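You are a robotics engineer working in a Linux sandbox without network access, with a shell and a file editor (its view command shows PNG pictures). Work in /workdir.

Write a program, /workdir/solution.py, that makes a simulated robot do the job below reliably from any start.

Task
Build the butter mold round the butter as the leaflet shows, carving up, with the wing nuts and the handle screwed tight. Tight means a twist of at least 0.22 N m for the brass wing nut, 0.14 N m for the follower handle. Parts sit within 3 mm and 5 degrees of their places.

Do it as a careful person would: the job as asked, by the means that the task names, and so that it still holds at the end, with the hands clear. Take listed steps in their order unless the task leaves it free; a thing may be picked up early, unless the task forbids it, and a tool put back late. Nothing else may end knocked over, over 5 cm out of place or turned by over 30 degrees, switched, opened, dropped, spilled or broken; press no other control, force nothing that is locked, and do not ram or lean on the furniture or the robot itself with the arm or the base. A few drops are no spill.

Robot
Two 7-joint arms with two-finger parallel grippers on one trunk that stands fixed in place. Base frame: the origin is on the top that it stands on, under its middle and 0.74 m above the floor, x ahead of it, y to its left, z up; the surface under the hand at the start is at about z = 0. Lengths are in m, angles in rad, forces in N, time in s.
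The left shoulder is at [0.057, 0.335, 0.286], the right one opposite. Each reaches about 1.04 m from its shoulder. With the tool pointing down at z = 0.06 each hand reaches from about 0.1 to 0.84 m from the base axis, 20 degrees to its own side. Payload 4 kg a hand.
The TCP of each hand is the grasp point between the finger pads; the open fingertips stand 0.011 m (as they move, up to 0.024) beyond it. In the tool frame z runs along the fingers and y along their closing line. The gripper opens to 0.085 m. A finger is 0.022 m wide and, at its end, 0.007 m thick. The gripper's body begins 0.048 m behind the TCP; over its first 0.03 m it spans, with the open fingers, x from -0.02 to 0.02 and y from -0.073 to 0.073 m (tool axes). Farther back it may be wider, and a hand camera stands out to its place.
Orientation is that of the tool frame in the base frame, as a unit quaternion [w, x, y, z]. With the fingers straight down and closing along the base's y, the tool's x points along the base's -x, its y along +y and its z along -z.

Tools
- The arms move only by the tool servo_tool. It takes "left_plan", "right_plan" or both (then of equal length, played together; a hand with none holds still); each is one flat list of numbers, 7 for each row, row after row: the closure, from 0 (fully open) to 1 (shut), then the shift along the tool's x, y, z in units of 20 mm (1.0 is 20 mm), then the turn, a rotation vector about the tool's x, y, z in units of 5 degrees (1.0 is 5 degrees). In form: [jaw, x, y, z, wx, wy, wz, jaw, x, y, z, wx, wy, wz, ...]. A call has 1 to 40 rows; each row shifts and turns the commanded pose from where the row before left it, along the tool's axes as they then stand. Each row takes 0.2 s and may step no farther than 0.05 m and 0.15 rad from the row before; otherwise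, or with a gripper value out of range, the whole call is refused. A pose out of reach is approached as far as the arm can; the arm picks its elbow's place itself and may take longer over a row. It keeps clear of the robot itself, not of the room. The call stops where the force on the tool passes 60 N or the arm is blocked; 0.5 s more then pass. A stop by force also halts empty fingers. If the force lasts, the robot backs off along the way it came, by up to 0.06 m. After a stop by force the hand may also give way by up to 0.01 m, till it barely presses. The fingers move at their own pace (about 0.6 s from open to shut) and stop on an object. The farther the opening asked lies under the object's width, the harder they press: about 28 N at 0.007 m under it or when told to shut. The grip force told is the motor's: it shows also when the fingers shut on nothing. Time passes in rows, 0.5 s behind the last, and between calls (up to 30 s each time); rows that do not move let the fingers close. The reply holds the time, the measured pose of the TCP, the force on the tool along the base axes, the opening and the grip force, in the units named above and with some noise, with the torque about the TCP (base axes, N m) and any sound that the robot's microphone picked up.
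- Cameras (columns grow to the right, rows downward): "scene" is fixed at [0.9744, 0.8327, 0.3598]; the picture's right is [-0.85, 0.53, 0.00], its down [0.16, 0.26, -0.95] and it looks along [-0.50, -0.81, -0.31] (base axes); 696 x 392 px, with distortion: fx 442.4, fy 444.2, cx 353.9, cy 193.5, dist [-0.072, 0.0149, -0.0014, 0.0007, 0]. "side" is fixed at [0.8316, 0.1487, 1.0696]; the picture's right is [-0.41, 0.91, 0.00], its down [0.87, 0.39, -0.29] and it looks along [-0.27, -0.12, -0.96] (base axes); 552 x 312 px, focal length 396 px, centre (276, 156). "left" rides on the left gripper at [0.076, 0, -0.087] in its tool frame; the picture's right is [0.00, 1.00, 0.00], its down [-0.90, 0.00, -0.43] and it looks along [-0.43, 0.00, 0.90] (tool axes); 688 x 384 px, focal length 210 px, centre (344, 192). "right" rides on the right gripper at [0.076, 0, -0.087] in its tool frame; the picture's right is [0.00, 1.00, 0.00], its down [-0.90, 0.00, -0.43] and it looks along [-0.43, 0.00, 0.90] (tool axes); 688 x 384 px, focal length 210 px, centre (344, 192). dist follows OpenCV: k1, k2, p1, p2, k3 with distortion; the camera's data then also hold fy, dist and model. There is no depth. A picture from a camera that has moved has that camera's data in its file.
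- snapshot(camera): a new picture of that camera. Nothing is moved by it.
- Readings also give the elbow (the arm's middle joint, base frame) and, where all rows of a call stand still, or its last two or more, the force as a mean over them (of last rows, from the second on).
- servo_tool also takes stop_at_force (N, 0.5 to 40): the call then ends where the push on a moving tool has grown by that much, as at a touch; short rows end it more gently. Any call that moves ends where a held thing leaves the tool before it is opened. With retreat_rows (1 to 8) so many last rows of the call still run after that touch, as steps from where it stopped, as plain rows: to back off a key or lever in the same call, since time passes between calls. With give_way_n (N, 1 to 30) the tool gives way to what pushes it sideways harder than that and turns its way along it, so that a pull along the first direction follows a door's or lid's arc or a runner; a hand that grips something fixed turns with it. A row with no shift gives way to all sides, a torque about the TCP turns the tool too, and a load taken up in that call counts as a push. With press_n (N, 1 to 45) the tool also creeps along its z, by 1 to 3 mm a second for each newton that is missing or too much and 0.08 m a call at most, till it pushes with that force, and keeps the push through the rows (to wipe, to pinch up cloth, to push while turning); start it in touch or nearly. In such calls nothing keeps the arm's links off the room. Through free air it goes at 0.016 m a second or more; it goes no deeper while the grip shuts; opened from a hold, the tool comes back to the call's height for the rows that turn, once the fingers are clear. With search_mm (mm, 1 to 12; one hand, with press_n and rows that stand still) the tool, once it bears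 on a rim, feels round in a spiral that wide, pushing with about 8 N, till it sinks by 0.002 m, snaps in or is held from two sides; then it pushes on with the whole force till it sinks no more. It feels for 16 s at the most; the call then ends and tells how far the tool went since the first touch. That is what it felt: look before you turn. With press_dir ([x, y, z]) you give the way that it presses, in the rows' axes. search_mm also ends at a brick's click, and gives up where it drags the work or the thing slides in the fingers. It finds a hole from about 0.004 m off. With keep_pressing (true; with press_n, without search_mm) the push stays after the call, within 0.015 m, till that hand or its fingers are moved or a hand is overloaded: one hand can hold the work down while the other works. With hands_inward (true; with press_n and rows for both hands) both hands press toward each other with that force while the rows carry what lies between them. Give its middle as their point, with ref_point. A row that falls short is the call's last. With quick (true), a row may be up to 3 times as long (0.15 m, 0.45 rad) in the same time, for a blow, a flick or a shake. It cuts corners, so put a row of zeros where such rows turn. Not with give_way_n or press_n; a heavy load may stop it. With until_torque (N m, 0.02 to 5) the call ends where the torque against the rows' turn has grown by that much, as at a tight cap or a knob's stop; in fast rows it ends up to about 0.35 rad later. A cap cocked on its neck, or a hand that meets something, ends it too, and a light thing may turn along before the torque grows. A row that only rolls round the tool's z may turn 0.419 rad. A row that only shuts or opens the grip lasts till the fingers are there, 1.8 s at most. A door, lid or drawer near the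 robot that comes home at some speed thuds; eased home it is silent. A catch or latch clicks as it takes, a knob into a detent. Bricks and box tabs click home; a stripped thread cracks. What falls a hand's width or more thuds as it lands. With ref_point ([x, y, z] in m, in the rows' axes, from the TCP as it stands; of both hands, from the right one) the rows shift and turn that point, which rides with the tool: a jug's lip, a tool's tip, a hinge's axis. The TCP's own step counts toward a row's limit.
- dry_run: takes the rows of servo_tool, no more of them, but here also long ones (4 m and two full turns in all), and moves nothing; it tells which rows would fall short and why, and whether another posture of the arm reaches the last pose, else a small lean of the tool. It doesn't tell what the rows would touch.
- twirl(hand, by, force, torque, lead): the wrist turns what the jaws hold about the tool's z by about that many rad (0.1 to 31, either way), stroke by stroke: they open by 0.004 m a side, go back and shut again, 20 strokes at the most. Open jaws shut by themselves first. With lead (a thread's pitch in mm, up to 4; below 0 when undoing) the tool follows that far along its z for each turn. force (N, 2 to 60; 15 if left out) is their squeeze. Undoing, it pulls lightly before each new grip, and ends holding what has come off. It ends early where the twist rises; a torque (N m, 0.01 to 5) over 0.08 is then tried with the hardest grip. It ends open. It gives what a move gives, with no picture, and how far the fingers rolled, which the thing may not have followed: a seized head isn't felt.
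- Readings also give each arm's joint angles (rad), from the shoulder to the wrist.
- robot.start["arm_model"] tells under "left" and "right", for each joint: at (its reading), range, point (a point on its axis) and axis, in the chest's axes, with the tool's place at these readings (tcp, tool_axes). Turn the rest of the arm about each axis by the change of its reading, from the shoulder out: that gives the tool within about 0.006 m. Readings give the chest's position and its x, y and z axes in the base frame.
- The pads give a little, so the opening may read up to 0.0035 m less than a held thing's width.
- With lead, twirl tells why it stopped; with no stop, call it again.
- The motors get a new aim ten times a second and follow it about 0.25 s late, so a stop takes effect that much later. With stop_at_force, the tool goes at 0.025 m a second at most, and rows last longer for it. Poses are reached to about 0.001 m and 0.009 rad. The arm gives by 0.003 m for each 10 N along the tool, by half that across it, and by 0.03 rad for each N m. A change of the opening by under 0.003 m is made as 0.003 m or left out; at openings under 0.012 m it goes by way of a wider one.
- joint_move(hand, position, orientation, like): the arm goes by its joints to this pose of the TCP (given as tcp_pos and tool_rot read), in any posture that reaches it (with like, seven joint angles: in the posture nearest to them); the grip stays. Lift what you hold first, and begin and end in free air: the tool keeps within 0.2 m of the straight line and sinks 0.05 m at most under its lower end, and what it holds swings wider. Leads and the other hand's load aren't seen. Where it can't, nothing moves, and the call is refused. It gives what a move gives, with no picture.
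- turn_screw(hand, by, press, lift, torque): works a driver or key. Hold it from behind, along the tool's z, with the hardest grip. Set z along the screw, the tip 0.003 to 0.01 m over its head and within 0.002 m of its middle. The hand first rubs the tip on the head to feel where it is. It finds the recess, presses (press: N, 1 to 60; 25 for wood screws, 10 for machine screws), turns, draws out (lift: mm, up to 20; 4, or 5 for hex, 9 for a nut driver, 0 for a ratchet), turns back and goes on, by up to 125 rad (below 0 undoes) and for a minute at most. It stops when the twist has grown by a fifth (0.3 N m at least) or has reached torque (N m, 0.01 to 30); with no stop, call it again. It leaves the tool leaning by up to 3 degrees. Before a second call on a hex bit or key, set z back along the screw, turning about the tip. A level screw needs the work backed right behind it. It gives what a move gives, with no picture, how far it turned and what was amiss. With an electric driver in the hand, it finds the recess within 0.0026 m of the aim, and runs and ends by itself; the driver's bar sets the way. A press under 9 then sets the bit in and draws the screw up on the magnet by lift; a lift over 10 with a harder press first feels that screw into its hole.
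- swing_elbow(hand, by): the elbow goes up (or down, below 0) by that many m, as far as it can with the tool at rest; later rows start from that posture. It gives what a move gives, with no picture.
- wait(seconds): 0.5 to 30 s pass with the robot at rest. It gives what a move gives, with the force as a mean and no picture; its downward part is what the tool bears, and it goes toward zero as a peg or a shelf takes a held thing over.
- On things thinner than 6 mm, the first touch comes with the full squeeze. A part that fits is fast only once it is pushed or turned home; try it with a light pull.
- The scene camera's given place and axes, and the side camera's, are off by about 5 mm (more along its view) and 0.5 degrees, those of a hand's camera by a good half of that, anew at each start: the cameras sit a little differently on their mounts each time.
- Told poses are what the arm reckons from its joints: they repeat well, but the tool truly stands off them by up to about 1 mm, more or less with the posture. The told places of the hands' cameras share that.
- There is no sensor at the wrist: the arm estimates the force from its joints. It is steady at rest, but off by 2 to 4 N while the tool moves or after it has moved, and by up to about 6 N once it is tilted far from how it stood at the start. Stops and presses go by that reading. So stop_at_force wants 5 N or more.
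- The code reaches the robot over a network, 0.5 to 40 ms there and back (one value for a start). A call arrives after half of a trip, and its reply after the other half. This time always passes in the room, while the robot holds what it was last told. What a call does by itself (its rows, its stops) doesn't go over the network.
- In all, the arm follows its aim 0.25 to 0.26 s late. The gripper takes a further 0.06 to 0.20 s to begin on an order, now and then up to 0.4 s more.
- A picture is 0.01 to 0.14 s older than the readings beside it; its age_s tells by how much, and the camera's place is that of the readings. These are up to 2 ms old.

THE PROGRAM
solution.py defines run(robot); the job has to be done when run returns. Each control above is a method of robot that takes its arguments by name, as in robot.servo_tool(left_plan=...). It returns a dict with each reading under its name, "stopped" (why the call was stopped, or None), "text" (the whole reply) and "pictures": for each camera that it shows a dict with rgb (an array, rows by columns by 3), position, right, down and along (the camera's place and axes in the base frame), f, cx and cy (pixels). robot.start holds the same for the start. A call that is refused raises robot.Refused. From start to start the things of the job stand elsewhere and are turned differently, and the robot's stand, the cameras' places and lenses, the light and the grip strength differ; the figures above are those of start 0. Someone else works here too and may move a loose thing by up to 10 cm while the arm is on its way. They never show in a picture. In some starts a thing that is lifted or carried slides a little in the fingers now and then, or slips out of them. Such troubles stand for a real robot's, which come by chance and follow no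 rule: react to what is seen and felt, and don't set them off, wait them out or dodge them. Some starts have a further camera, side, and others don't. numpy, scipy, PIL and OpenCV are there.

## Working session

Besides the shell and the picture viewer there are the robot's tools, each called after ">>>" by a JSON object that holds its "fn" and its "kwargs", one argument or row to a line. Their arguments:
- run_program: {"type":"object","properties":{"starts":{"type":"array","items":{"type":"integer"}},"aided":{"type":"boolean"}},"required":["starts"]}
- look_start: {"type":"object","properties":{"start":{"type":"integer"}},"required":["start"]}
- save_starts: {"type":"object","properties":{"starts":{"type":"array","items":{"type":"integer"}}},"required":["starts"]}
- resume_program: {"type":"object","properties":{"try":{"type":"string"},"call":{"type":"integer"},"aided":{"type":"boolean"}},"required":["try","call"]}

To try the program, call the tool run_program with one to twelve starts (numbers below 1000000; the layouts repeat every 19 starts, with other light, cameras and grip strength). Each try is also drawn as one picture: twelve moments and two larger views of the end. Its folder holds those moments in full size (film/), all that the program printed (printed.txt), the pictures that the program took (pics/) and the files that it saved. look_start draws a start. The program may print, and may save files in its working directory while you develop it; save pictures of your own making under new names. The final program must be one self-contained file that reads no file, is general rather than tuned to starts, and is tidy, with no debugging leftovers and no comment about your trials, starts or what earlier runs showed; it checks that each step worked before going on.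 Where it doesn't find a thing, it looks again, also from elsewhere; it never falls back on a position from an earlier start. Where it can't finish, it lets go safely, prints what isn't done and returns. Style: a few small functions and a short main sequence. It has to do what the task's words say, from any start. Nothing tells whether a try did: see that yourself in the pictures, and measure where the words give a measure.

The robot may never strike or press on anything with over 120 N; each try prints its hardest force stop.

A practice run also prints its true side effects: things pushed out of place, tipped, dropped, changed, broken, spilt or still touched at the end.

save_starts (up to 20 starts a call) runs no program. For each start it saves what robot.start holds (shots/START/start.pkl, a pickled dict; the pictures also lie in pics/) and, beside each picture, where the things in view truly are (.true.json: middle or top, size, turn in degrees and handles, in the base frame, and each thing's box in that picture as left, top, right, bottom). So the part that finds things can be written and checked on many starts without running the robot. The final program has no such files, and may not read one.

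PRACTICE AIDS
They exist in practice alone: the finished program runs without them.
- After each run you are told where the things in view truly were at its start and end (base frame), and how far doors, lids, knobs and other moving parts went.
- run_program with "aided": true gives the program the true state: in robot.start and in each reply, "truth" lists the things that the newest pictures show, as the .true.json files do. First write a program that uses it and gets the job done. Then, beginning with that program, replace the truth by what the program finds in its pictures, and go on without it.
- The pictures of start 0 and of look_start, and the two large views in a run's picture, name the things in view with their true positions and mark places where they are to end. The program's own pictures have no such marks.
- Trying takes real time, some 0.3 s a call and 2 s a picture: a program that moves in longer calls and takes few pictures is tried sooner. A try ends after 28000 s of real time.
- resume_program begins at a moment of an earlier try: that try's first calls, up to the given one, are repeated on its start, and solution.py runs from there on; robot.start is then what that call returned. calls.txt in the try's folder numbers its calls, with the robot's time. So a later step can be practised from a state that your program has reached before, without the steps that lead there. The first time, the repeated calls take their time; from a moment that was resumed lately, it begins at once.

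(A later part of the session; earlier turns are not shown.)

```bash
cd /workdir; cat src/a_geometry.py src/b_vision.py
```

```text
"""Builds the butter mold round the butter, in the order that its leaflet shows.

Lengths are in mm and angles in degrees; a pose is a 4 x 4 matrix in the robot's base frame.
Parts are found by fitting their edges to the pictures of the hand cameras.
"""
import collections
import contextlib
import functools
import itertools
import typing

import cv2
import numpy as np
from scipy.spatial import ConvexHull
from scipy.spatial.transform import Rotation


class Trouble(Exception):
    """A step did not work."""


# ---------------------------------------------------------------- poses

def frame(x=0., y=0., z=0., yaw=0., pitch=0., roll=0.):
    pose = np.eye(4)
    pose[:3, :3] = Rotation.from_euler("ZYX", [yaw, pitch, roll], degrees=True).as_matrix()
    pose[:3, 3] = x, y, z
    return pose


def from_twist(twist):
    """The pose for a shift and a rotation vector."""
    pose = frame(*twist[:3])
    pose[:3, :3] = Rotation.from_rotvec(twist[3:], degrees=True).as_matrix()
    return pose


def to_twist(pose):
    return np.r_[pose[:3, 3], Rotation.from_matrix(pose[:3, :3]).as_rotvec(degrees=True)]


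def apply(pose, points):
    return np.asarray(points, float) @ pose[:3, :3].T + pose[:3, 3]


def heading(vector):
    return np.degrees(np.arctan2(vector[1], vector[0]))


def wrap(angle, period=360):
    return (angle + period / 2) % period - period / 2


def unit(vectors):
    return vectors / np.maximum(np.linalg.norm(vectors, axis=-1, keepdims=True), 1e-9)


def angle_between(a, b):
    return np.degrees(np.arccos(np.clip(unit(a) @ unit(b), -1, 1)))


def apart(a, b):
    """The level distance between two poses."""
    return np.linalg.norm(a[:2, 3] - b[:2, 3])


inv = np.linalg.inv


# ---------------------------------------------------------------- shapes

def box(x0, x1, y0, y1, z0, z1):
    return np.array(list(itertools.product((x0, x1), (y0, y1), (z0, z1))), float)


def rounded(corners, radius):
    """A piece grown by that radius all round."""
    ways = unit(np.array([way for way in itertools.product((-1., 0, 1), repeat=3) if any(way)]))
    return (corners[:, None] + radius * ways).reshape(-1, 3)


def turned(profile, x=0.):
    """A piece turned on a lathe, from (radius, height) pairs."""
    angles = np.radians(np.arange(0, 360, 15))
    return np.array([(x + r * np.cos(a), r * np.sin(a), z) for r, z in profile for a in angles])


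def mirrored(piece, axis=0):
    return [piece, piece * (1 - 2 * np.eye(3)[axis])]


class Shape:
    """A union of convex pieces, with sample points along its edges."""

    def __init__(self, pieces, holes=(), spacing=2.5):
        hulls = [ConvexHull(piece) for piece in pieces]
        self.pieces = pieces
        self.solids = [np.unique(hull.equations.round(5), axis=0) for hull in hulls]
        edges = []
        for hull, own in zip(hulls, self.solids):
            samples = np.array(list(self.edge_samples(hull, spacing)))
            for solid in self.solids:
                if solid is not own:
                    samples = samples[depth_outside(solid, samples[:, 0]) > .02]
            edges.append(samples)
        for (x, z, radius), a in itertools.product(holes, np.radians(np.arange(0, 360, 24))):
            out = np.array([np.cos(a), np.sin(a), 0])
            edges.append([[radius * out + (x, 0, z), (-out[1], out[0], 0), (0, 0, 1), -out]])
        self.points, self.tangents, self.face_a, self.face_b = np.concatenate(edges).transpose(1, 0, 2)
        self.core = self.points - 2.5 * unit(self.face_a + self.face_b)
        self.points = self.points - EDGE_ROUNDING * unit(self.face_a + self.face_b)
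        self.low, self.high = np.vstack(pieces).min(0), np.vstack(pieces).max(0)

    @staticmethod
    def edge_samples(hull, spacing):
        """Yields a point, the tangent and the normals of the two faces that meet there."""
        normals = hull.equations[:, :3]
        for i, corner in np.ndindex(hull.neighbors.shape):
            j = hull.neighbors[i, corner]
            if j > i and normals[i] @ normals[j] < .9999:
                a, b = hull.points[np.delete(hull.simplices[i], corner)]
                count = max(1, int(np.linalg.norm(b - a) / spacing))
                for t in (np.arange(count) + .5) / count:
                    yield a + t * (b - a), unit(b - a), normals[i], normals[j]

    def distance(self, points):
        """How far points lie outside (at least), or inside when below zero."""
        return np.min([depth_outside(solid, points) for solid in self.solids], axis=0)

    def hides(self, eye, points):
        hidden = np.zeros(len(points), bool)
        for solid in self.solids:
            slope = (points - eye) @ solid[:, :3].T
            cut = -(solid[:, :3] @ eye + solid[:, 3] + .35) / np.where(slope == 0, 1e-9, slope)
            hidden |= np.where(slope < 0, cut, 0).max(1) < np.where(slope >= 0, cut, 1).min(1, initial=1)
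        return hidden


def depth_outside(solid, points):
    return (points @ solid[:, :3].T + solid[:, 3]).max(1)


def tray(rim):
    return Shape([box(-146, 146, -136, 136, 0, 4), *mirrored(box(146, 150, -132, 132, 0, rim)),
                  *mirrored(box(-142, 142, 136, 140, 0, rim), 1)], spacing=6)


EDGE_ROUNDING = .25
STUD_X, STUD_TOP, WALL_TOP = 83, 124, 100
WING = [(5.5, 9.5), (7, 3), (10.5, 3.5), (18, 12), (18, 17), (16, 19.6), (13, 20), (11, 18.5)]

# Each part has its origin in the middle of its underside, its length along x and its top toward z.
SHAPES = {
    "base": Shape([box(-105, 105, -56, 56, 0, 16), box(-92.5, 92.5, -28.7, 28.7, 16, 30),
                   *mirrored(box(-92.5, 92.5, 41.3, 56, 16, 30), 1), *mirrored(box(92.5, 105, -56, 56, 16, 30)),
                   *mirrored(turned([(2.8, 30), (3, 123), (2, STUD_TOP)], STUD_X)),
                   *mirrored(turned([(3.1, 30), (3.1, 36), (2.1, 37)], 45))]),
    "plate": Shape([box(-59.5, 59.5, -28, 28, 0, 12)], holes=[(-45, 12, 3.6), (45, 12, 3.6)]),
    "butter": Shape([rounded(box(-52.3, 52.3, -23.3, 23.3, 2.7, 49.3), 3)]),
    "side board": Shape([box(-92, 92, -6, -2, 0, 84), box(-60.2, 60.2, -2, 6, 0, 84),
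                         *mirrored(box(73.2, 92, -2, 6, 0, 84))]),
    "end board": Shape([box(-32.3, 32.3, -6, 6, 0, 70)]),
    "yoke": Shape([box(-56, 56, -9, 9, 16, 32), *mirrored(box(42, 56, -9, 9, 0, 16))], holes=[(0, 32, 3.9)]),
    "wing nut": Shape([turned([(8, 0), (8, 9.5)]),
                       *mirrored(np.array([(x, y, z) for x, z in WING for y in (-2.1, 2.1)]))],
                      holes=[(0, 9.5, 3)], spacing=1.5),
    "follower": Shape([box(-59.5, 59.5, -28, 28, 0, 16), turned([(3.5, 16), (3.5, 25), (2.5, 26)])]),
    "handle": Shape([turned([(13, 0), (13, 12), (10, 21)]),
                     turned([(10, 21), (16, 30), (16, 47), (9, 52), (3, 53)])]),
    "tray": tray(18),
}
# ---------------------------------------------------------------- things and the gripper

class Thing:
    def __init__(self, kind, pose):
        self.kind, self.pose, self.score, self.step = kind, pose, 0, None

    @property
    def shape(self):
        return SHAPES[self.kind]

    @property
    def middle(self):
        return apply(self.pose, (self.shape.low + self.shape.high) / 2)

    @property
    def upright(self):
        return self.pose[2, 2] > .9


def finger_reach(opening):
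    """How far the fingertips stand beyond the TCP: they move on an arc as they close."""
    return np.sqrt(57.5 ** 2 - (opening / 2 - 5.65) ** 2) - 33.3


def gripper_pieces(opening):
    """Pads, finger backs, links and palm in the tool frame."""
    pad, tip = opening / 2, finger_reach(opening)
    link = np.vstack([box(-15, 15, pad + 3, pad + 20, tip - 52, tip - 40), box(-20, 20, 5, 62 + pad / 4, -80, -62)])
    back = np.vstack([box(-11, 11, pad + 6, pad + 11, tip - 20, tip - 17), box(-13, 13, pad + 6, pad + 19, tip - 45, tip - 38)])
    return [*mirrored(box(-11, 11, pad, pad + 7, tip - 38, tip), 1), *mirrored(back, 1), *mirrored(link, 1),
            box(-17, 17, -42, 42, -70, -48), box(-30, 30, -43, 43, -150, -70)]


# ---------------------------------------------------------------- pictures

class View:
    """One picture of a hand camera, with the pose that the tool had."""

    def __init__(self, picture, tool, opening, camera):
        self.picture, self.tool, self.camera = picture, tool, camera
        self.rgb = cv2.GaussianBlur(picture["rgb"].astype(np.float32), (0, 0), .6)
        self.focal = np.array([picture["f"], picture.get("fy", picture["f"])])
        self.centre = np.array([picture["cx"], picture["cy"]]) - .5
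        self.clear = self.mask(apply(tool, piece) for piece in gripper_pieces(opening))
        self.clear[:6] = self.clear[-6:] = self.clear[:, :6] = self.clear[:, -6:] = 0

    @property
    def eye(self):
        return self.tool @ self.camera.mount

    def pixels(self, seen):
        """Where points, given in the camera's frame, appear."""
        flat = seen[..., :2] / np.maximum(seen[..., 2:], 5)
        if "dist" in self.picture:
            k1, k2 = self.picture["dist"][:2]
            r2 = np.minimum((flat ** 2).sum(-1, keepdims=True), 4)
            flat = flat * (1 + k1 * r2 + k2 * r2 ** 2)
        return flat * self.focal + self.centre

    def project(self, points):
        return self.pixels(apply(inv(self.eye), points))

    def mask(self, pieces):
        """Zero where convex pieces cover the picture, one elsewhere."""
        free = np.ones(self.rgb.shape[:2], np.float32)
        for piece in pieces:
            cv2.fillConvexPoly(free, cv2.convexHull(self.project(piece).round().astype(np.int32)), 0)
        return cv2.erode(free, np.ones((5, 5)))

    def free_of(self, things):
        return self.mask(apply(t.pose, piece) for t in things if t.kind != "tray" for piece in t.shape.pieces)


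def sample(image, pixels):
    grid = np.float32(pixels).reshape(len(pixels), -1, 2)
    return cv2.remap(image, grid, None, cv2.INTER_LINEAR).reshape(pixels.shape[:-1] + image.shape[2:])


def ramp(value, zero, one):
    return np.clip((value - zero) / (one - zero), 0, 1)


def table_hue(views):
    """The table top's hue, against which the woods and the brass are told apart."""
    top = np.stack(np.meshgrid(np.arange(360, 680, 5.), np.arange(-560, 560, 5.), [0.]), -1)[:, :, 0]
    colours = np.vstack([sample(v.rgb, v.project(top))[sample(v.clear, v.project(top)) > .9] for v in views])
    hue, saturation, value = cv2.cvtColor(colours[None] / 255, cv2.COLOR_RGB2HSV)[0].T
    return np.median(hue[(saturation > .22) & (value > .25) & (value < .95) & (hue < 60)])


def likeness(kind, rgb, table_hue):
    """How well colours suit a kind of thing, from 0 to 1. Pale things may be burnt out to white."""
    hue, saturation, value = np.moveaxis(cv2.cvtColor(rgb / 255, cv2.COLOR_RGB2HSV), -1, 0)
    if kind in ("plate", "yoke", "handle"):
        return ramp(hue, table_hue - 1.5, table_hue - 4.5) * ramp(saturation, .3, .42) * ramp(value, .12, .2)
    if kind == "wing nut":
        return ramp(hue, table_hue + 4, table_hue + 9) * ramp(hue, 80, 66) * ramp(saturation, .36, .52)
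    if kind == "tray":
        return ramp(saturation, .35, .22)
    pale = ramp(hue, table_hue + 2, table_hue + 7) * ramp(hue, 85, 70) * ramp(saturation, .1, .2) * ramp(value, .3, .5)
    return np.maximum(pale, ramp(value, .93, .98))


# ---------------------------------------------------------------- fitting a part's edges

def visible_edges(view, thing, others):
    """The part's edge samples that the picture should show: points, pixels, normals and their stakes in a score."""
    shape, eye = thing.shape, view.eye[:3, 3]
    local_eye = apply(inv(thing.pose), eye)
    rays = local_eye - shape.points
    front_a, front_b = (rays * shape.face_a).sum(1) > 0, (rays * shape.face_b).sum(1) > 0
    sharp = (shape.face_a * shape.face_b).sum(1) < .3
    outline = front_a != front_b
    index = np.flatnonzero(outline | (front_a & sharp))
    index = index[~shape.hides(local_eye, shape.points[index])]
    points = apply(thing.pose, shape.points[index])
    pixels = view.project(points)
    if not len(index):
        return points, pixels, pixels, index
    along = unit(view.project(points + shape.tangents[index] @ thing.pose[:3, :3].T) - pixels)
    normals = along[:, ::-1] * (1, -1)
    keep = sample(view.clear, pixels) > .99
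    for other in others:
        if other is not thing and other.kind != "tray" and apart(other.pose, thing.pose) < 260:
            back = inv(other.pose)
            keep &= ~other.shape.hides(apply(back, eye), apply(back, points))
    offsets = pixels[None] - pixels[:, None]
    across, lengthwise = (abs((offsets * d[:, None]).sum(-1)) for d in (normals, along))
    crowded = (across > .7) & (across < 2.8) & (lengthwise < 2.2) & (outline[index][None] | ~outline[index][:, None])
    keep &= ~crowded.any(1)
    index = index[keep]
    direction = abs(shape.tangents[index]).argmax(1)
    rarity = np.sqrt(len(index) / 2 / np.maximum(np.bincount(direction)[direction], 8))
    broadside = np.linalg.norm(np.cross(shape.tangents[index], unit(rays[index])), axis=1)
    return points[keep], pixels[keep], normals[keep], np.where(outline[index], 1, .4) * rarity * broadside


def edge_offsets(view, pixels, normals, reach):
    """For each sample: how far along its normal the best edge lies, and that edge's contrast."""
    steps = np.arange(-reach - 2, reach + 2.01, .25)
    along = normals[:, ::-1] * (1, -1)
    line = pixels[:, None] + steps[:, None] * normals[:, None]
    before, on, after = (sample(view.rgb, line + side * along[:, None]) for side in (-1.2, 0, 1.2))
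    profile = (before + on + after) / 3
    contrast = np.linalg.norm(profile[:, 8:] - profile[:, :-8], axis=-1)
    slant = np.linalg.norm(after - before, axis=-1)[:, 4:-4]
    steps, rows = steps[4:-4], np.arange(len(pixels))
    peak = (contrast >= np.roll(contrast, 1, 1)) & (contrast > np.roll(contrast, -1, 1)) & (slant < .6 * contrast + 3)
    merit = peak * (abs(steps) <= reach) * np.sqrt(contrast) * np.exp(-.5 * (steps / reach) ** 2)
    best = np.clip(merit.argmax(1), 2, len(steps) - 3)
    a, b, c = (contrast[rows, best + k] for k in (-2, 0, 2))
    fine = np.clip(.25 * (a - c) / np.minimum(a - 2 * b + c, -1e-6), -.3, .3)
    return steps[best] + fine, b * (merit.max(1) > 0)


def edge_terms(things, views, others, reach):
    """Edge points, their pixel errors, weights, the errors' gradients in the base frame, and their stakes."""
    terms = [(np.zeros((0, 3)), np.zeros(0), np.zeros(0), np.zeros((0, 3)), np.zeros(0))]
    for thing, view in itertools.product(things, views):
        points, pixels, normals, stakes = visible_edges(view, thing, others)
        if len(points):
            offsets, contrast = edge_offsets(view, pixels, normals, reach)
            slopes = np.stack([((view.project(points + step) - pixels) * normals).sum(1) for step in np.eye(3)], 1)
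            terms.append((points, offsets, ramp(contrast, 7, 22), slopes, stakes))
    return map(np.concatenate, zip(*terms))


def twist_rows(axes, points, slopes):
    """The errors' gradients by a shift and turn about the given axes."""
    local, slopes = apply(inv(axes), points), slopes @ axes[:3, :3]
    return np.hstack([slopes, np.radians(np.cross(local, slopes))])


def robust_step(rows, errors, weights, prior, so_far, scale):
    """A weighted least squares step that ignores stray edges and heeds the prior spreads."""
    step = np.zeros(len(prior))
    for softness in (2, 1.4, 1, 1):
        w = weights / (1 + ((errors - rows @ step) / (scale * softness)) ** 2) ** 2 / EDGE_NOISE ** 2
        step = np.linalg.solve((rows.T * w) @ rows + np.diag(prior ** -2.), (rows.T * w) @ errors - so_far * prior ** -2.)
    return step


EDGE_NOISE = 1.2


def shift(things, motion):
    for thing in things:
        thing.pose = motion @ thing.pose


def fit(things, views, others, spread, axes, reaches=(5, 3, 2, 1.5)):
    """Moves things together onto the pictures' edges and returns that motion. The spread is along the given axes."""
    twist, motion = np.zeros(6), np.eye(4)
    for reach in reaches:
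        points, errors, weights, slopes, _ = edge_terms(things, views, others, reach)
        rows = twist_rows(axes @ frame(*twist[:3]), points, slopes)
        twist += robust_step(rows, errors, weights, np.array(spread, float), twist, reach / 2.5)
        before, motion = motion, axes @ from_twist(twist) @ inv(axes)
        shift(things, motion @ inv(before))
    return motion


def agreement(things, views, others):
    """The share of the expected edges that the pictures show; zero if too little is in sight."""
    _, errors, weights, _, stakes = edge_terms(things, views, others, 2)
    return (stakes * weights * ramp(abs(errors), 1.3, .6)).sum() / max(stakes.sum(), 16)


def refit(things, views, others, spread, axes, nudges=(np.eye(4),), margin=.08):
    """Fits things close to where they are thought to be, or from a nudge if that agrees better by a margin."""
    motion = fit(things, views, others, spread, axes, (3, 2, 1.5))
    score = agreement(things, views, others)
    trials = [(max(score, .35) + margin, score, motion)]
    for nudge in nudges:
        start = axes @ nudge @ inv(axes)
        shift(things, start @ inv(motion))
        motion = fit(things, views, others, 6 * np.array(spread), start @ axes) @ start
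        score = agreement(things, views, others)
        trials.append((score, score, motion))
    log("      trials", np.array([trial[1] for trial in trials]))
    _, score, best = max(trials, key=lambda trial: trial[0])
    shift(things, best @ inv(motion))
    return score


def calibrate(camera, base, views):
    """Finds the camera's true place on the hand from pictures of the base taken all round."""
    prior, total = np.array([30, 30, .5, .05, .05, 20, 3, 3, 6, .4, .4, .4]), np.zeros(12)
    base.pose = frame(*base.pose[:2, 3], 0, heading(base.pose[:, 0]))
    axes, base_before, mount_before = frame(*base.middle), base.pose, camera.mount
    for reach in (7, 5, 3, 2, 1.5, 1.5):
        terms = []
        for view in views:
            points, errors, weights, slopes, _ = edge_terms([base], [view], [], reach)
            terms.append((np.hstack([twist_rows(axes, points, slopes), -twist_rows(view.eye, points, slopes)]),
                          errors, weights))
        total += robust_step(*map(np.concatenate, zip(*terms)), prior, total, reach / 2.5)
        base.pose = axes @ from_twist(total[:6]) @ inv(axes) @ base_before
        camera.mount = mount_before @ from_twist(total[6:])


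# ---------------------------------------------------------------- searching for a part

# The ways in which each kind may rest: the pose at no turn, and the height at which its outline is sharpest.
RESTS = {
    "base": [(frame(), 30)],
    "tray": [(frame(), 18)],
    "plate": [(frame(z=12), 24), (frame(z=2), 14)],
    "butter": [(frame(z=4), 56)],
    "side board": [(frame(z=4), 88)],
    "end board": [(frame(z=4), 74)],
    "yoke": [(frame(z=2), 34)],
    "wing nut": [(frame(z=3), 15), (frame(y=10, z=10, roll=90), 11), (frame(y=8, z=16, roll=120), 11)],
    "follower": [(frame(z=12), 28), (frame(z=2), 18)],
    "handle": [(frame(y=26, z=15, roll=85), 18), (frame(z=2), 44)],
}


def plan_picture(kind, views, xs, ys, height, known):
    """The pictures, less the known things, on a level plane: two channels of edge direction and one of colour."""
    grid = np.stack([*np.meshgrid(xs, ys), np.full((len(ys), len(xs)), height)], -1)
    total, count = 0, 0
    for view in views:
        pixels = view.project(grid)
        flat, clear = sample(view.rgb, pixels), sample(view.clear * view.free_of(known), pixels)[..., None]
        gx, gy = (cv2.Sobel(flat, -1, *order) / 4 for order in ((1, 0), (0, 1)))
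        cos2, sin2, power = (gx * gx - gy * gy).sum(-1), 2 * (gx * gy).sum(-1), (gx * gx + gy * gy).sum(-1)
        total += clear * np.stack([cos2 / (power + 900), sin2 / (power + 900),
                                   likeness(kind, flat, view.camera.table_hue)], -1)
        count += clear
    return cv2.GaussianBlur(np.float32(total / np.maximum(count, 1)), (0, 0), .8)


def outline_from_above(shape, pose, height):
    """Edge points and their directions near a height, as seen from above."""
    eye = apply(inv(pose), (0, 0, 2000))
    front_a, front_b = ((faces @ unit(eye)) > .05 for faces in (shape.face_a, shape.face_b))
    points, tangents = apply(pose, shape.points), shape.tangents @ pose[:3, :3].T
    keep = (front_a != front_b) & ~shape.hides(eye, shape.points) & (abs(tangents[:, 2]) < .8)
    keep &= abs(points[:, 2] - height) < 10
    return points[keep, :2], np.arctan2(tangents[keep, 1], tangents[keep, 0])


@functools.cache
def template(kind, way, yaw, cell):
    """What plan_picture should look like round the part when it rests in that way."""
    rest, height = RESTS[kind][way]
    shape, pose = SHAPES[kind], frame(yaw=yaw) @ rest
    corners = [apply(pose, piece)[:, :2] / cell for piece in shape.pieces]
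    half = int(abs(np.vstack(corners)).max()) + 5
    cos2, sin2, inner = np.zeros((3, 2 * half + 1, 2 * half + 1), np.float32)
    points, directions = outline_from_above(shape, pose, height)
    cols, rows = (points / cell + half).round().astype(int).T
    np.add.at(cos2, (rows, cols), -np.cos(2 * directions) / len(points))
    np.add.at(sin2, (rows, cols), -np.sin(2 * directions) / len(points))
    for piece in corners:
        cv2.fillConvexPoly(inner, cv2.convexHull(np.int32((piece + half) * 16)), 1, shift=4)
    rim = cv2.dilate(inner, np.ones((7, 7))) - cv2.dilate(inner, np.ones((3, 3)))
    return cos2, sin2, .6 * inner / inner.sum() - .3 * rim / rim.sum()


def candidates(kind, views, area, known, number):
    """The most likely poses of a kind of part within an area (x0, x1, y0, y1)."""
    size = np.linalg.norm(SHAPES[kind].high - SHAPES[kind].low)
    cell = 1.5 * (1 + size // 150)
    xs, ys = (np.arange(low - size / 2, high + size / 2, cell) for low, high in (area[:2], area[2:]))
    inside = ((ys >= area[2]) & (ys <= area[3]))[:, None] & (xs >= area[0]) & (xs <= area[1])
    for way, (rest, height) in enumerate(RESTS[kind]):
        channels = cv2.split(plan_picture(kind, views, xs, ys, height, known))
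        one_sided = kind == "side board" or abs(rest[2, 2]) < .9
        best, best_yaw = np.full(inside.shape, -9.), np.zeros(inside.shape)
        for yaw in np.arange(0, 360 if one_sided else 180, min(10, 260 * cell / size)):
            kernels = template(kind, way, yaw, cell)
            score = sum(cv2.filter2D(c, -1, k, borderType=cv2.BORDER_CONSTANT) for c, k in zip(channels, kernels))
            best_yaw[score > best] = yaw
            best = np.maximum(best, score)
        best[~inside] = -9
        if kind == "wing nut":  # Anything broad of its colour is something else.
            best[cv2.blur(channels[2], (41, 41)) > .3] = -9
        for _ in range(number):
            row, col = np.unravel_index(best.argmax(), best.shape)
            if best[row, col] > .25:
                yield frame(xs[col], ys[row], 0, best_yaw[row, col]) @ rest
            best[max(row - 6, 0):row + 7, max(col - 6, 0):col + 7] = -9


def colour_agreement(thing, views):
    """How well the colours just inside the part's upper edges suit it."""
    points = apply(thing.pose, thing.shape.core)
    points = points[points[:, 2] >= np.median(points[:, 2])]
    total = count = 0
    for view in views:
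        pixels = view.project(points)[None]
        clear = sample(view.clear, pixels)
        total += (clear * likeness(thing.kind, sample(view.rgb, pixels), view.camera.table_hue)).sum()
        count += clear.sum()
    return total / max(count, 1)


def overlap(a, b):
    """Whether two things would take up the same room."""
    if "tray" in (a.kind, b.kind):
        return a.kind == b.kind and apart(a.pose, b.pose) < 200
    return any((p.shape.distance(apply(inv(p.pose) @ q.pose, q.shape.core)) < -.5).mean() > .02 for p, q in ((a, b), (b, a)))


def freedom(thing):
    """How far a thing that rests somewhere may be off a first guess."""
    tilt = 8 if not thing.upright or thing.pose[2, 3] > 14.5 else 1.5 if thing.kind == "yoke" else .15
    return np.array([30, 30, 3, tilt, tilt, 20])


def search(kind, views, areas, others, number, guesses=()):
    """Up to that many things of a kind that the pictures show in the areas, the surest first."""
    scored = []
    for pose in itertools.chain(guesses, *(candidates(kind, views, area, others, max(4, number + 2)) for area in areas)):
        for yaw in (0, 180) if kind == "side board" else (0,):
            thing = Thing(kind, pose @ frame(yaw=yaw))
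            fit([thing], views, others, freedom(thing), frame(*thing.middle))
            thing.score = agreement([thing], views, others) * min(1, .3 + colour_agreement(thing, views))
            scored.append(thing)
    found = []
    for thing in sorted(scored, key=lambda thing: -thing.score):
        if thing.score > SURE and len(found) < number and not any(overlap(thing, other) for other in found + others):
            found.append(thing)
            log("found", kind, thing.score, thing.middle, heading(thing.pose[:, 0]), np.degrees(np.arccos(min(1, thing.pose[2, 2]))))
    return found


SURE = .2


# ---------------------------------------------------------------- other things to be read from a picture

def carving_shows(view, plate):
    """Whether the three rosettes on the plate's upper face look darker than the wood beside them."""
    spots = [(x + dx, y, 12) for x in (-23, 0, 23) for dx, y in itertools.product((-4.5, 4.5), (-4.5, 4.5))]
    rosettes, beside = (sample(view.rgb, view.project(apply(plate.pose, np.multiply(spots, (1, stretch, 1))))).sum(-1)
                        for stretch in (1, 3.4))
    log("carving", np.median(rosettes / beside))
    return np.median(rosettes / beside) < .93


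def clutter(view, point, reach):
    """From 0 where a plain surface shows round a point, to 1 where there are edges or it is hidden."""
    steps = np.arange(-reach, reach + 1, 2.)
    pixels = view.project(point + np.stack(np.meshgrid(steps, steps, [0.]), -1)[:, :, 0])
    colours = sample(view.rgb, pixels)
    sharpest = max(np.linalg.norm(np.diff(colours, axis=axis), axis=-1).max() for axis in (0, 1))
    return max(ramp(sharpest, 15, 60), 1 - sample(view.clear, pixels).min())
```

```bash
cd /workdir; cat src/c_arm.py
```

```text
# ---------------------------------------------------------------- arms

DOWN = np.diag([-1., 1, -1, 1])
UPPER_ARM, FOREARM, HAND = 421, 314, 309.5
TOUCH = 6


def tool_at(x, y, z, yaw=0., tilt=0.):
    """A tool pose with the fingers down and the camera toward the yaw's -x; a tilt above zero lowers the camera."""
    return frame(x, y, z, yaw, -tilt) @ DOWN


def tool_numbers(pose):
    return np.r_[pose[:3, 3], Rotation.from_matrix((pose @ DOWN)[:3, :3]).as_euler("ZYX", degrees=True)]


def raised(pose, height):
    return frame(z=height) @ pose


def camera_pose(picture):
    pose = frame(*picture["position"] * 1000)
    pose[:3, :3] = Rotation.from_matrix(np.transpose([picture[axis] for axis in ("right", "down", "along")])).as_matrix()
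    return pose


@functools.cache
def hand_shape(opening):
    """The gripper with its camera and the wrist."""
    camera = apply(frame(76, 0, -87, pitch=-25.5), box(-22, 22, -22, 22, -26, 2))
    return Shape([*gripper_pieces(opening), camera, turned([(47, -105), (47, -300)]), box(0, 75, -45, 45, -190, -150)], spacing=4)


class Arm:
    """One arm with its gripper and camera."""

    def __init__(self, robot, side):
        self.robot, self.side, self.sign = robot, side, 1 if side == "left" else -1
        self.shoulder = np.array([57, 335 * self.sign, 286])
        self.reading = robot.start
        self.aim, self.jaw = self.tool, 0.
        self.mount = self.told_mount = inv(self.tool) @ camera_pose(robot.start["pictures"][side])
        self.table_hue = None
        self.held = self.grip = self.in_hand = self.origin = None

    def call(self, control, **arguments):
        try:
            self.reading = getattr(self.robot, control)(**arguments)
        except self.robot.Refused as refusal:
            raise Trouble(f"a move was refused: {refusal}")

    def read(self, name):
        return np.array(self.reading[f"{self.side}_{name}"], float)

    @property
    def tool(self):
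        pose = frame(*self.read("tcp_pos") * 1000)
        pose[:3, :3] = Rotation.from_quat(np.roll(self.read("tool_rot"), -1)).as_matrix()
        return pose

    @property
    def opening(self):
        return float(self.read("grip_width")) * 1000

    @property
    def gripping(self):
        """Whether the fingers press at about the held part's width."""
        return bool(self.held and self.read("finger_force") > 1.5
                    and max(2, self.grip.width - 5) < self.opening < self.grip.width + 3)

    def outward(self, pose):
        """The direction from the shoulder to a pose."""
        return heading(pose[:3, 3] - self.shoulder)

    def posture(self, pose):
        """The elbow's place and bend, the wrist's bend and the last joint's angle at a tool pose."""
        fingers = pose[:3, 2]
        span = pose[:3, 3] - HAND * fingers - self.shoulder
        across, length = unit(np.cross(span, fingers)), np.linalg.norm(span)
        cosine = min(1, (UPPER_ARM ** 2 + length ** 2 - FOREARM ** 2) / (2 * UPPER_ARM * length))
        upper = UPPER_ARM * (cosine * unit(span) + np.sqrt(1 - cosine ** 2) * np.cross(unit(span), across))
        roll = heading((-across @ pose[:3, 1], -across @ pose[:3, 0]))
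        return self.shoulder + upper, angle_between(upper, span - upper), angle_between(span - upper, fingers), roll

    def strain(self, pose):
        """Zero for an easy posture; one where a joint nears its end or the elbow swings far out or in."""
        elbow, bend, wrist, roll = self.posture(pose)
        return sum(max(0, (value - easy) / (limit - easy)) ** 2 for value, easy, limit in [
            (elbow[1] * self.sign, 540, 640), (elbow[1] * self.sign, 130, 40), (bend, 120, 140), (bend, 35, 15),
            (wrist, 32, 17), (wrist, 100, 115), (abs(roll), 110, 170)])

    def reaches(self, pose):
        """Whether the hand gets over a place with its fingers down."""
        return self.posture(tool_at(*pose[:2, 3], 190))[1] > 25

    def path(self, goals):
        """Poses a row apart through the goals, turning the way that the last joint allows."""
        poses, last, roll = [], self.aim, self.sign * np.degrees(self.read("joint angles")[6])
        for goal in goals:
            start = tool_numbers(last)
            change = tool_numbers(goal) - start
            change[3] = wrap(change[3])
            roll += wrap(self.outward(goal) - self.outward(last)) - change[3]
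            if abs(roll) > 180 and abs(change[3]) > 15:
                change[3], roll = change[3] + roll - wrap(roll), wrap(roll)
            count = int(max(np.linalg.norm(change[:3]) / 40, np.linalg.norm(change[3:]) / 7.5)) + 1
            poses += [frame(*start + change * (i + 1) / count) @ DOWN for i in range(count)]
            last = goal
        return poses

    def rows(self, poses):
        steps = [to_twist(inv(a) @ b) / (20, 20, 20, 5, 5, 5) for a, b in zip([self.aim] + poses, poses)]
        return {f"{self.side}_plan": [float(number) for step in steps for number in (self.jaw, *step)]}

    def play(self, poses, **options):
        """Runs through the poses; false if the arm was stopped on the way."""
        for first in range(0, len(poses), 40):
            part = poses[first:first + 40]
            self.call("servo_tool", **self.rows(part), **options)
            miss = to_twist(inv(part[-1]) @ self.tool)
            if self.reading["stopped"] or np.linalg.norm(miss[:3]) > 8 or np.linalg.norm(miss[3:]) > 3:
                self.aim = self.tool
                return False
            self.aim = part[-1]
        return True

    def move(self, *goals):
        if not self.play(self.path(goals)):
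            raise Trouble(f"the {self.side} arm {self.reading['stopped'] or 'fell short'}")

    def feel_to(self, *goals, force=TOUCH):
        """Moves till it touches something; returns how far above the goal it ended."""
        self.play(self.path(goals), stop_at_force=force)
        return self.tool[2, 3] - goals[-1][2, 3]

    def set_opening(self, opening):
        """The fingers go to this opening with the next move."""
        self.jaw = float(np.clip(1 - opening / 85.3, 0, 1))

    def work_fingers(self, opening):
        self.set_opening(opening)
        self.play([self.aim] * 3)

    def lowest(self, pose):
        """How far the hand, and what it holds, hang below the TCP at a pose."""
        points = np.vstack(hand_shape(0).pieces + ([apply(self.in_hand, self.held.shape.points)] if self.held else []))
        return -(points @ pose[2, :3]).min()

    def travel(self, goal, height):
        """Goes up, over and down, passing with everything above a height."""
        if self.read("joint angles")[1] < -.15:
            self.unwind()
        level = height + max(self.lowest(self.aim), self.lowest(goal))
        over = [raised(pose, max(0, level - pose[2, 3])) for pose in (self.aim, goal)]
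        self.move(*over, goal)

    def unwind(self):
        """High in free air, turns the shoulder back from the mirrored posture, in which its first joint runs out."""
        self.play(self.path([raised(self.aim, max(0, 260 - self.aim[2, 3]))]))
        self.move(tool_at(430, 380 * self.sign, 380, 180))
        log("unwind", self.read("joint angles"))
        self.call("joint_move", hand=self.side, position=self.read("tcp_pos").tolist(),
                  orientation=self.read("tool_rot").tolist(), like=[0, .3, 0, 1.5, 0, 1.3, 0])
        log("unwound", self.read("joint angles"), self.reading["stopped"])
        self.rest()

    def settle(self, goal, point):
        """Comes down on a goal till the point, which rides with the tool, stands true: tiny steps stick."""
        aim = goal
        for _ in range(3):
            self.feel_to(raised(aim, 6), aim)
            miss = to_twist(inv(frame(*point)) @ self.tool @ inv(goal) @ frame(*point))
            if np.linalg.norm(miss[:2]) < .3 and abs(miss[5]) < .2:
                break
            aim = frame(*point) @ frame(*-miss[:2], yaw=-miss[5]) @ inv(frame(*point)) @ aim

    def rest(self):
        """A pause, after which the arm aims at where it is."""
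        self.call("wait", seconds=.5)
        self.aim = self.tool

    def look(self):
        self.rest()
        picture = self.robot.snapshot(camera=self.side)["pictures"][self.side]
        tool = self.tool
        tool[:3, :3] = (camera_pose(picture) @ inv(self.told_mount))[:3, :3]
        self.aim = tool
        if self.held:
            self.held.pose = tool @ self.in_hand
        return View(picture, tool, self.opening, self)

    def facing(self, point, distance, yaw, tilt):
        """The tool pose from which the camera looks straight at a point."""
        eye = tool_at(0, 0, 0, yaw, tilt) @ self.told_mount
        return tool_at(*(point - apply(eye, (0, 0, distance))), yaw, tilt)
```

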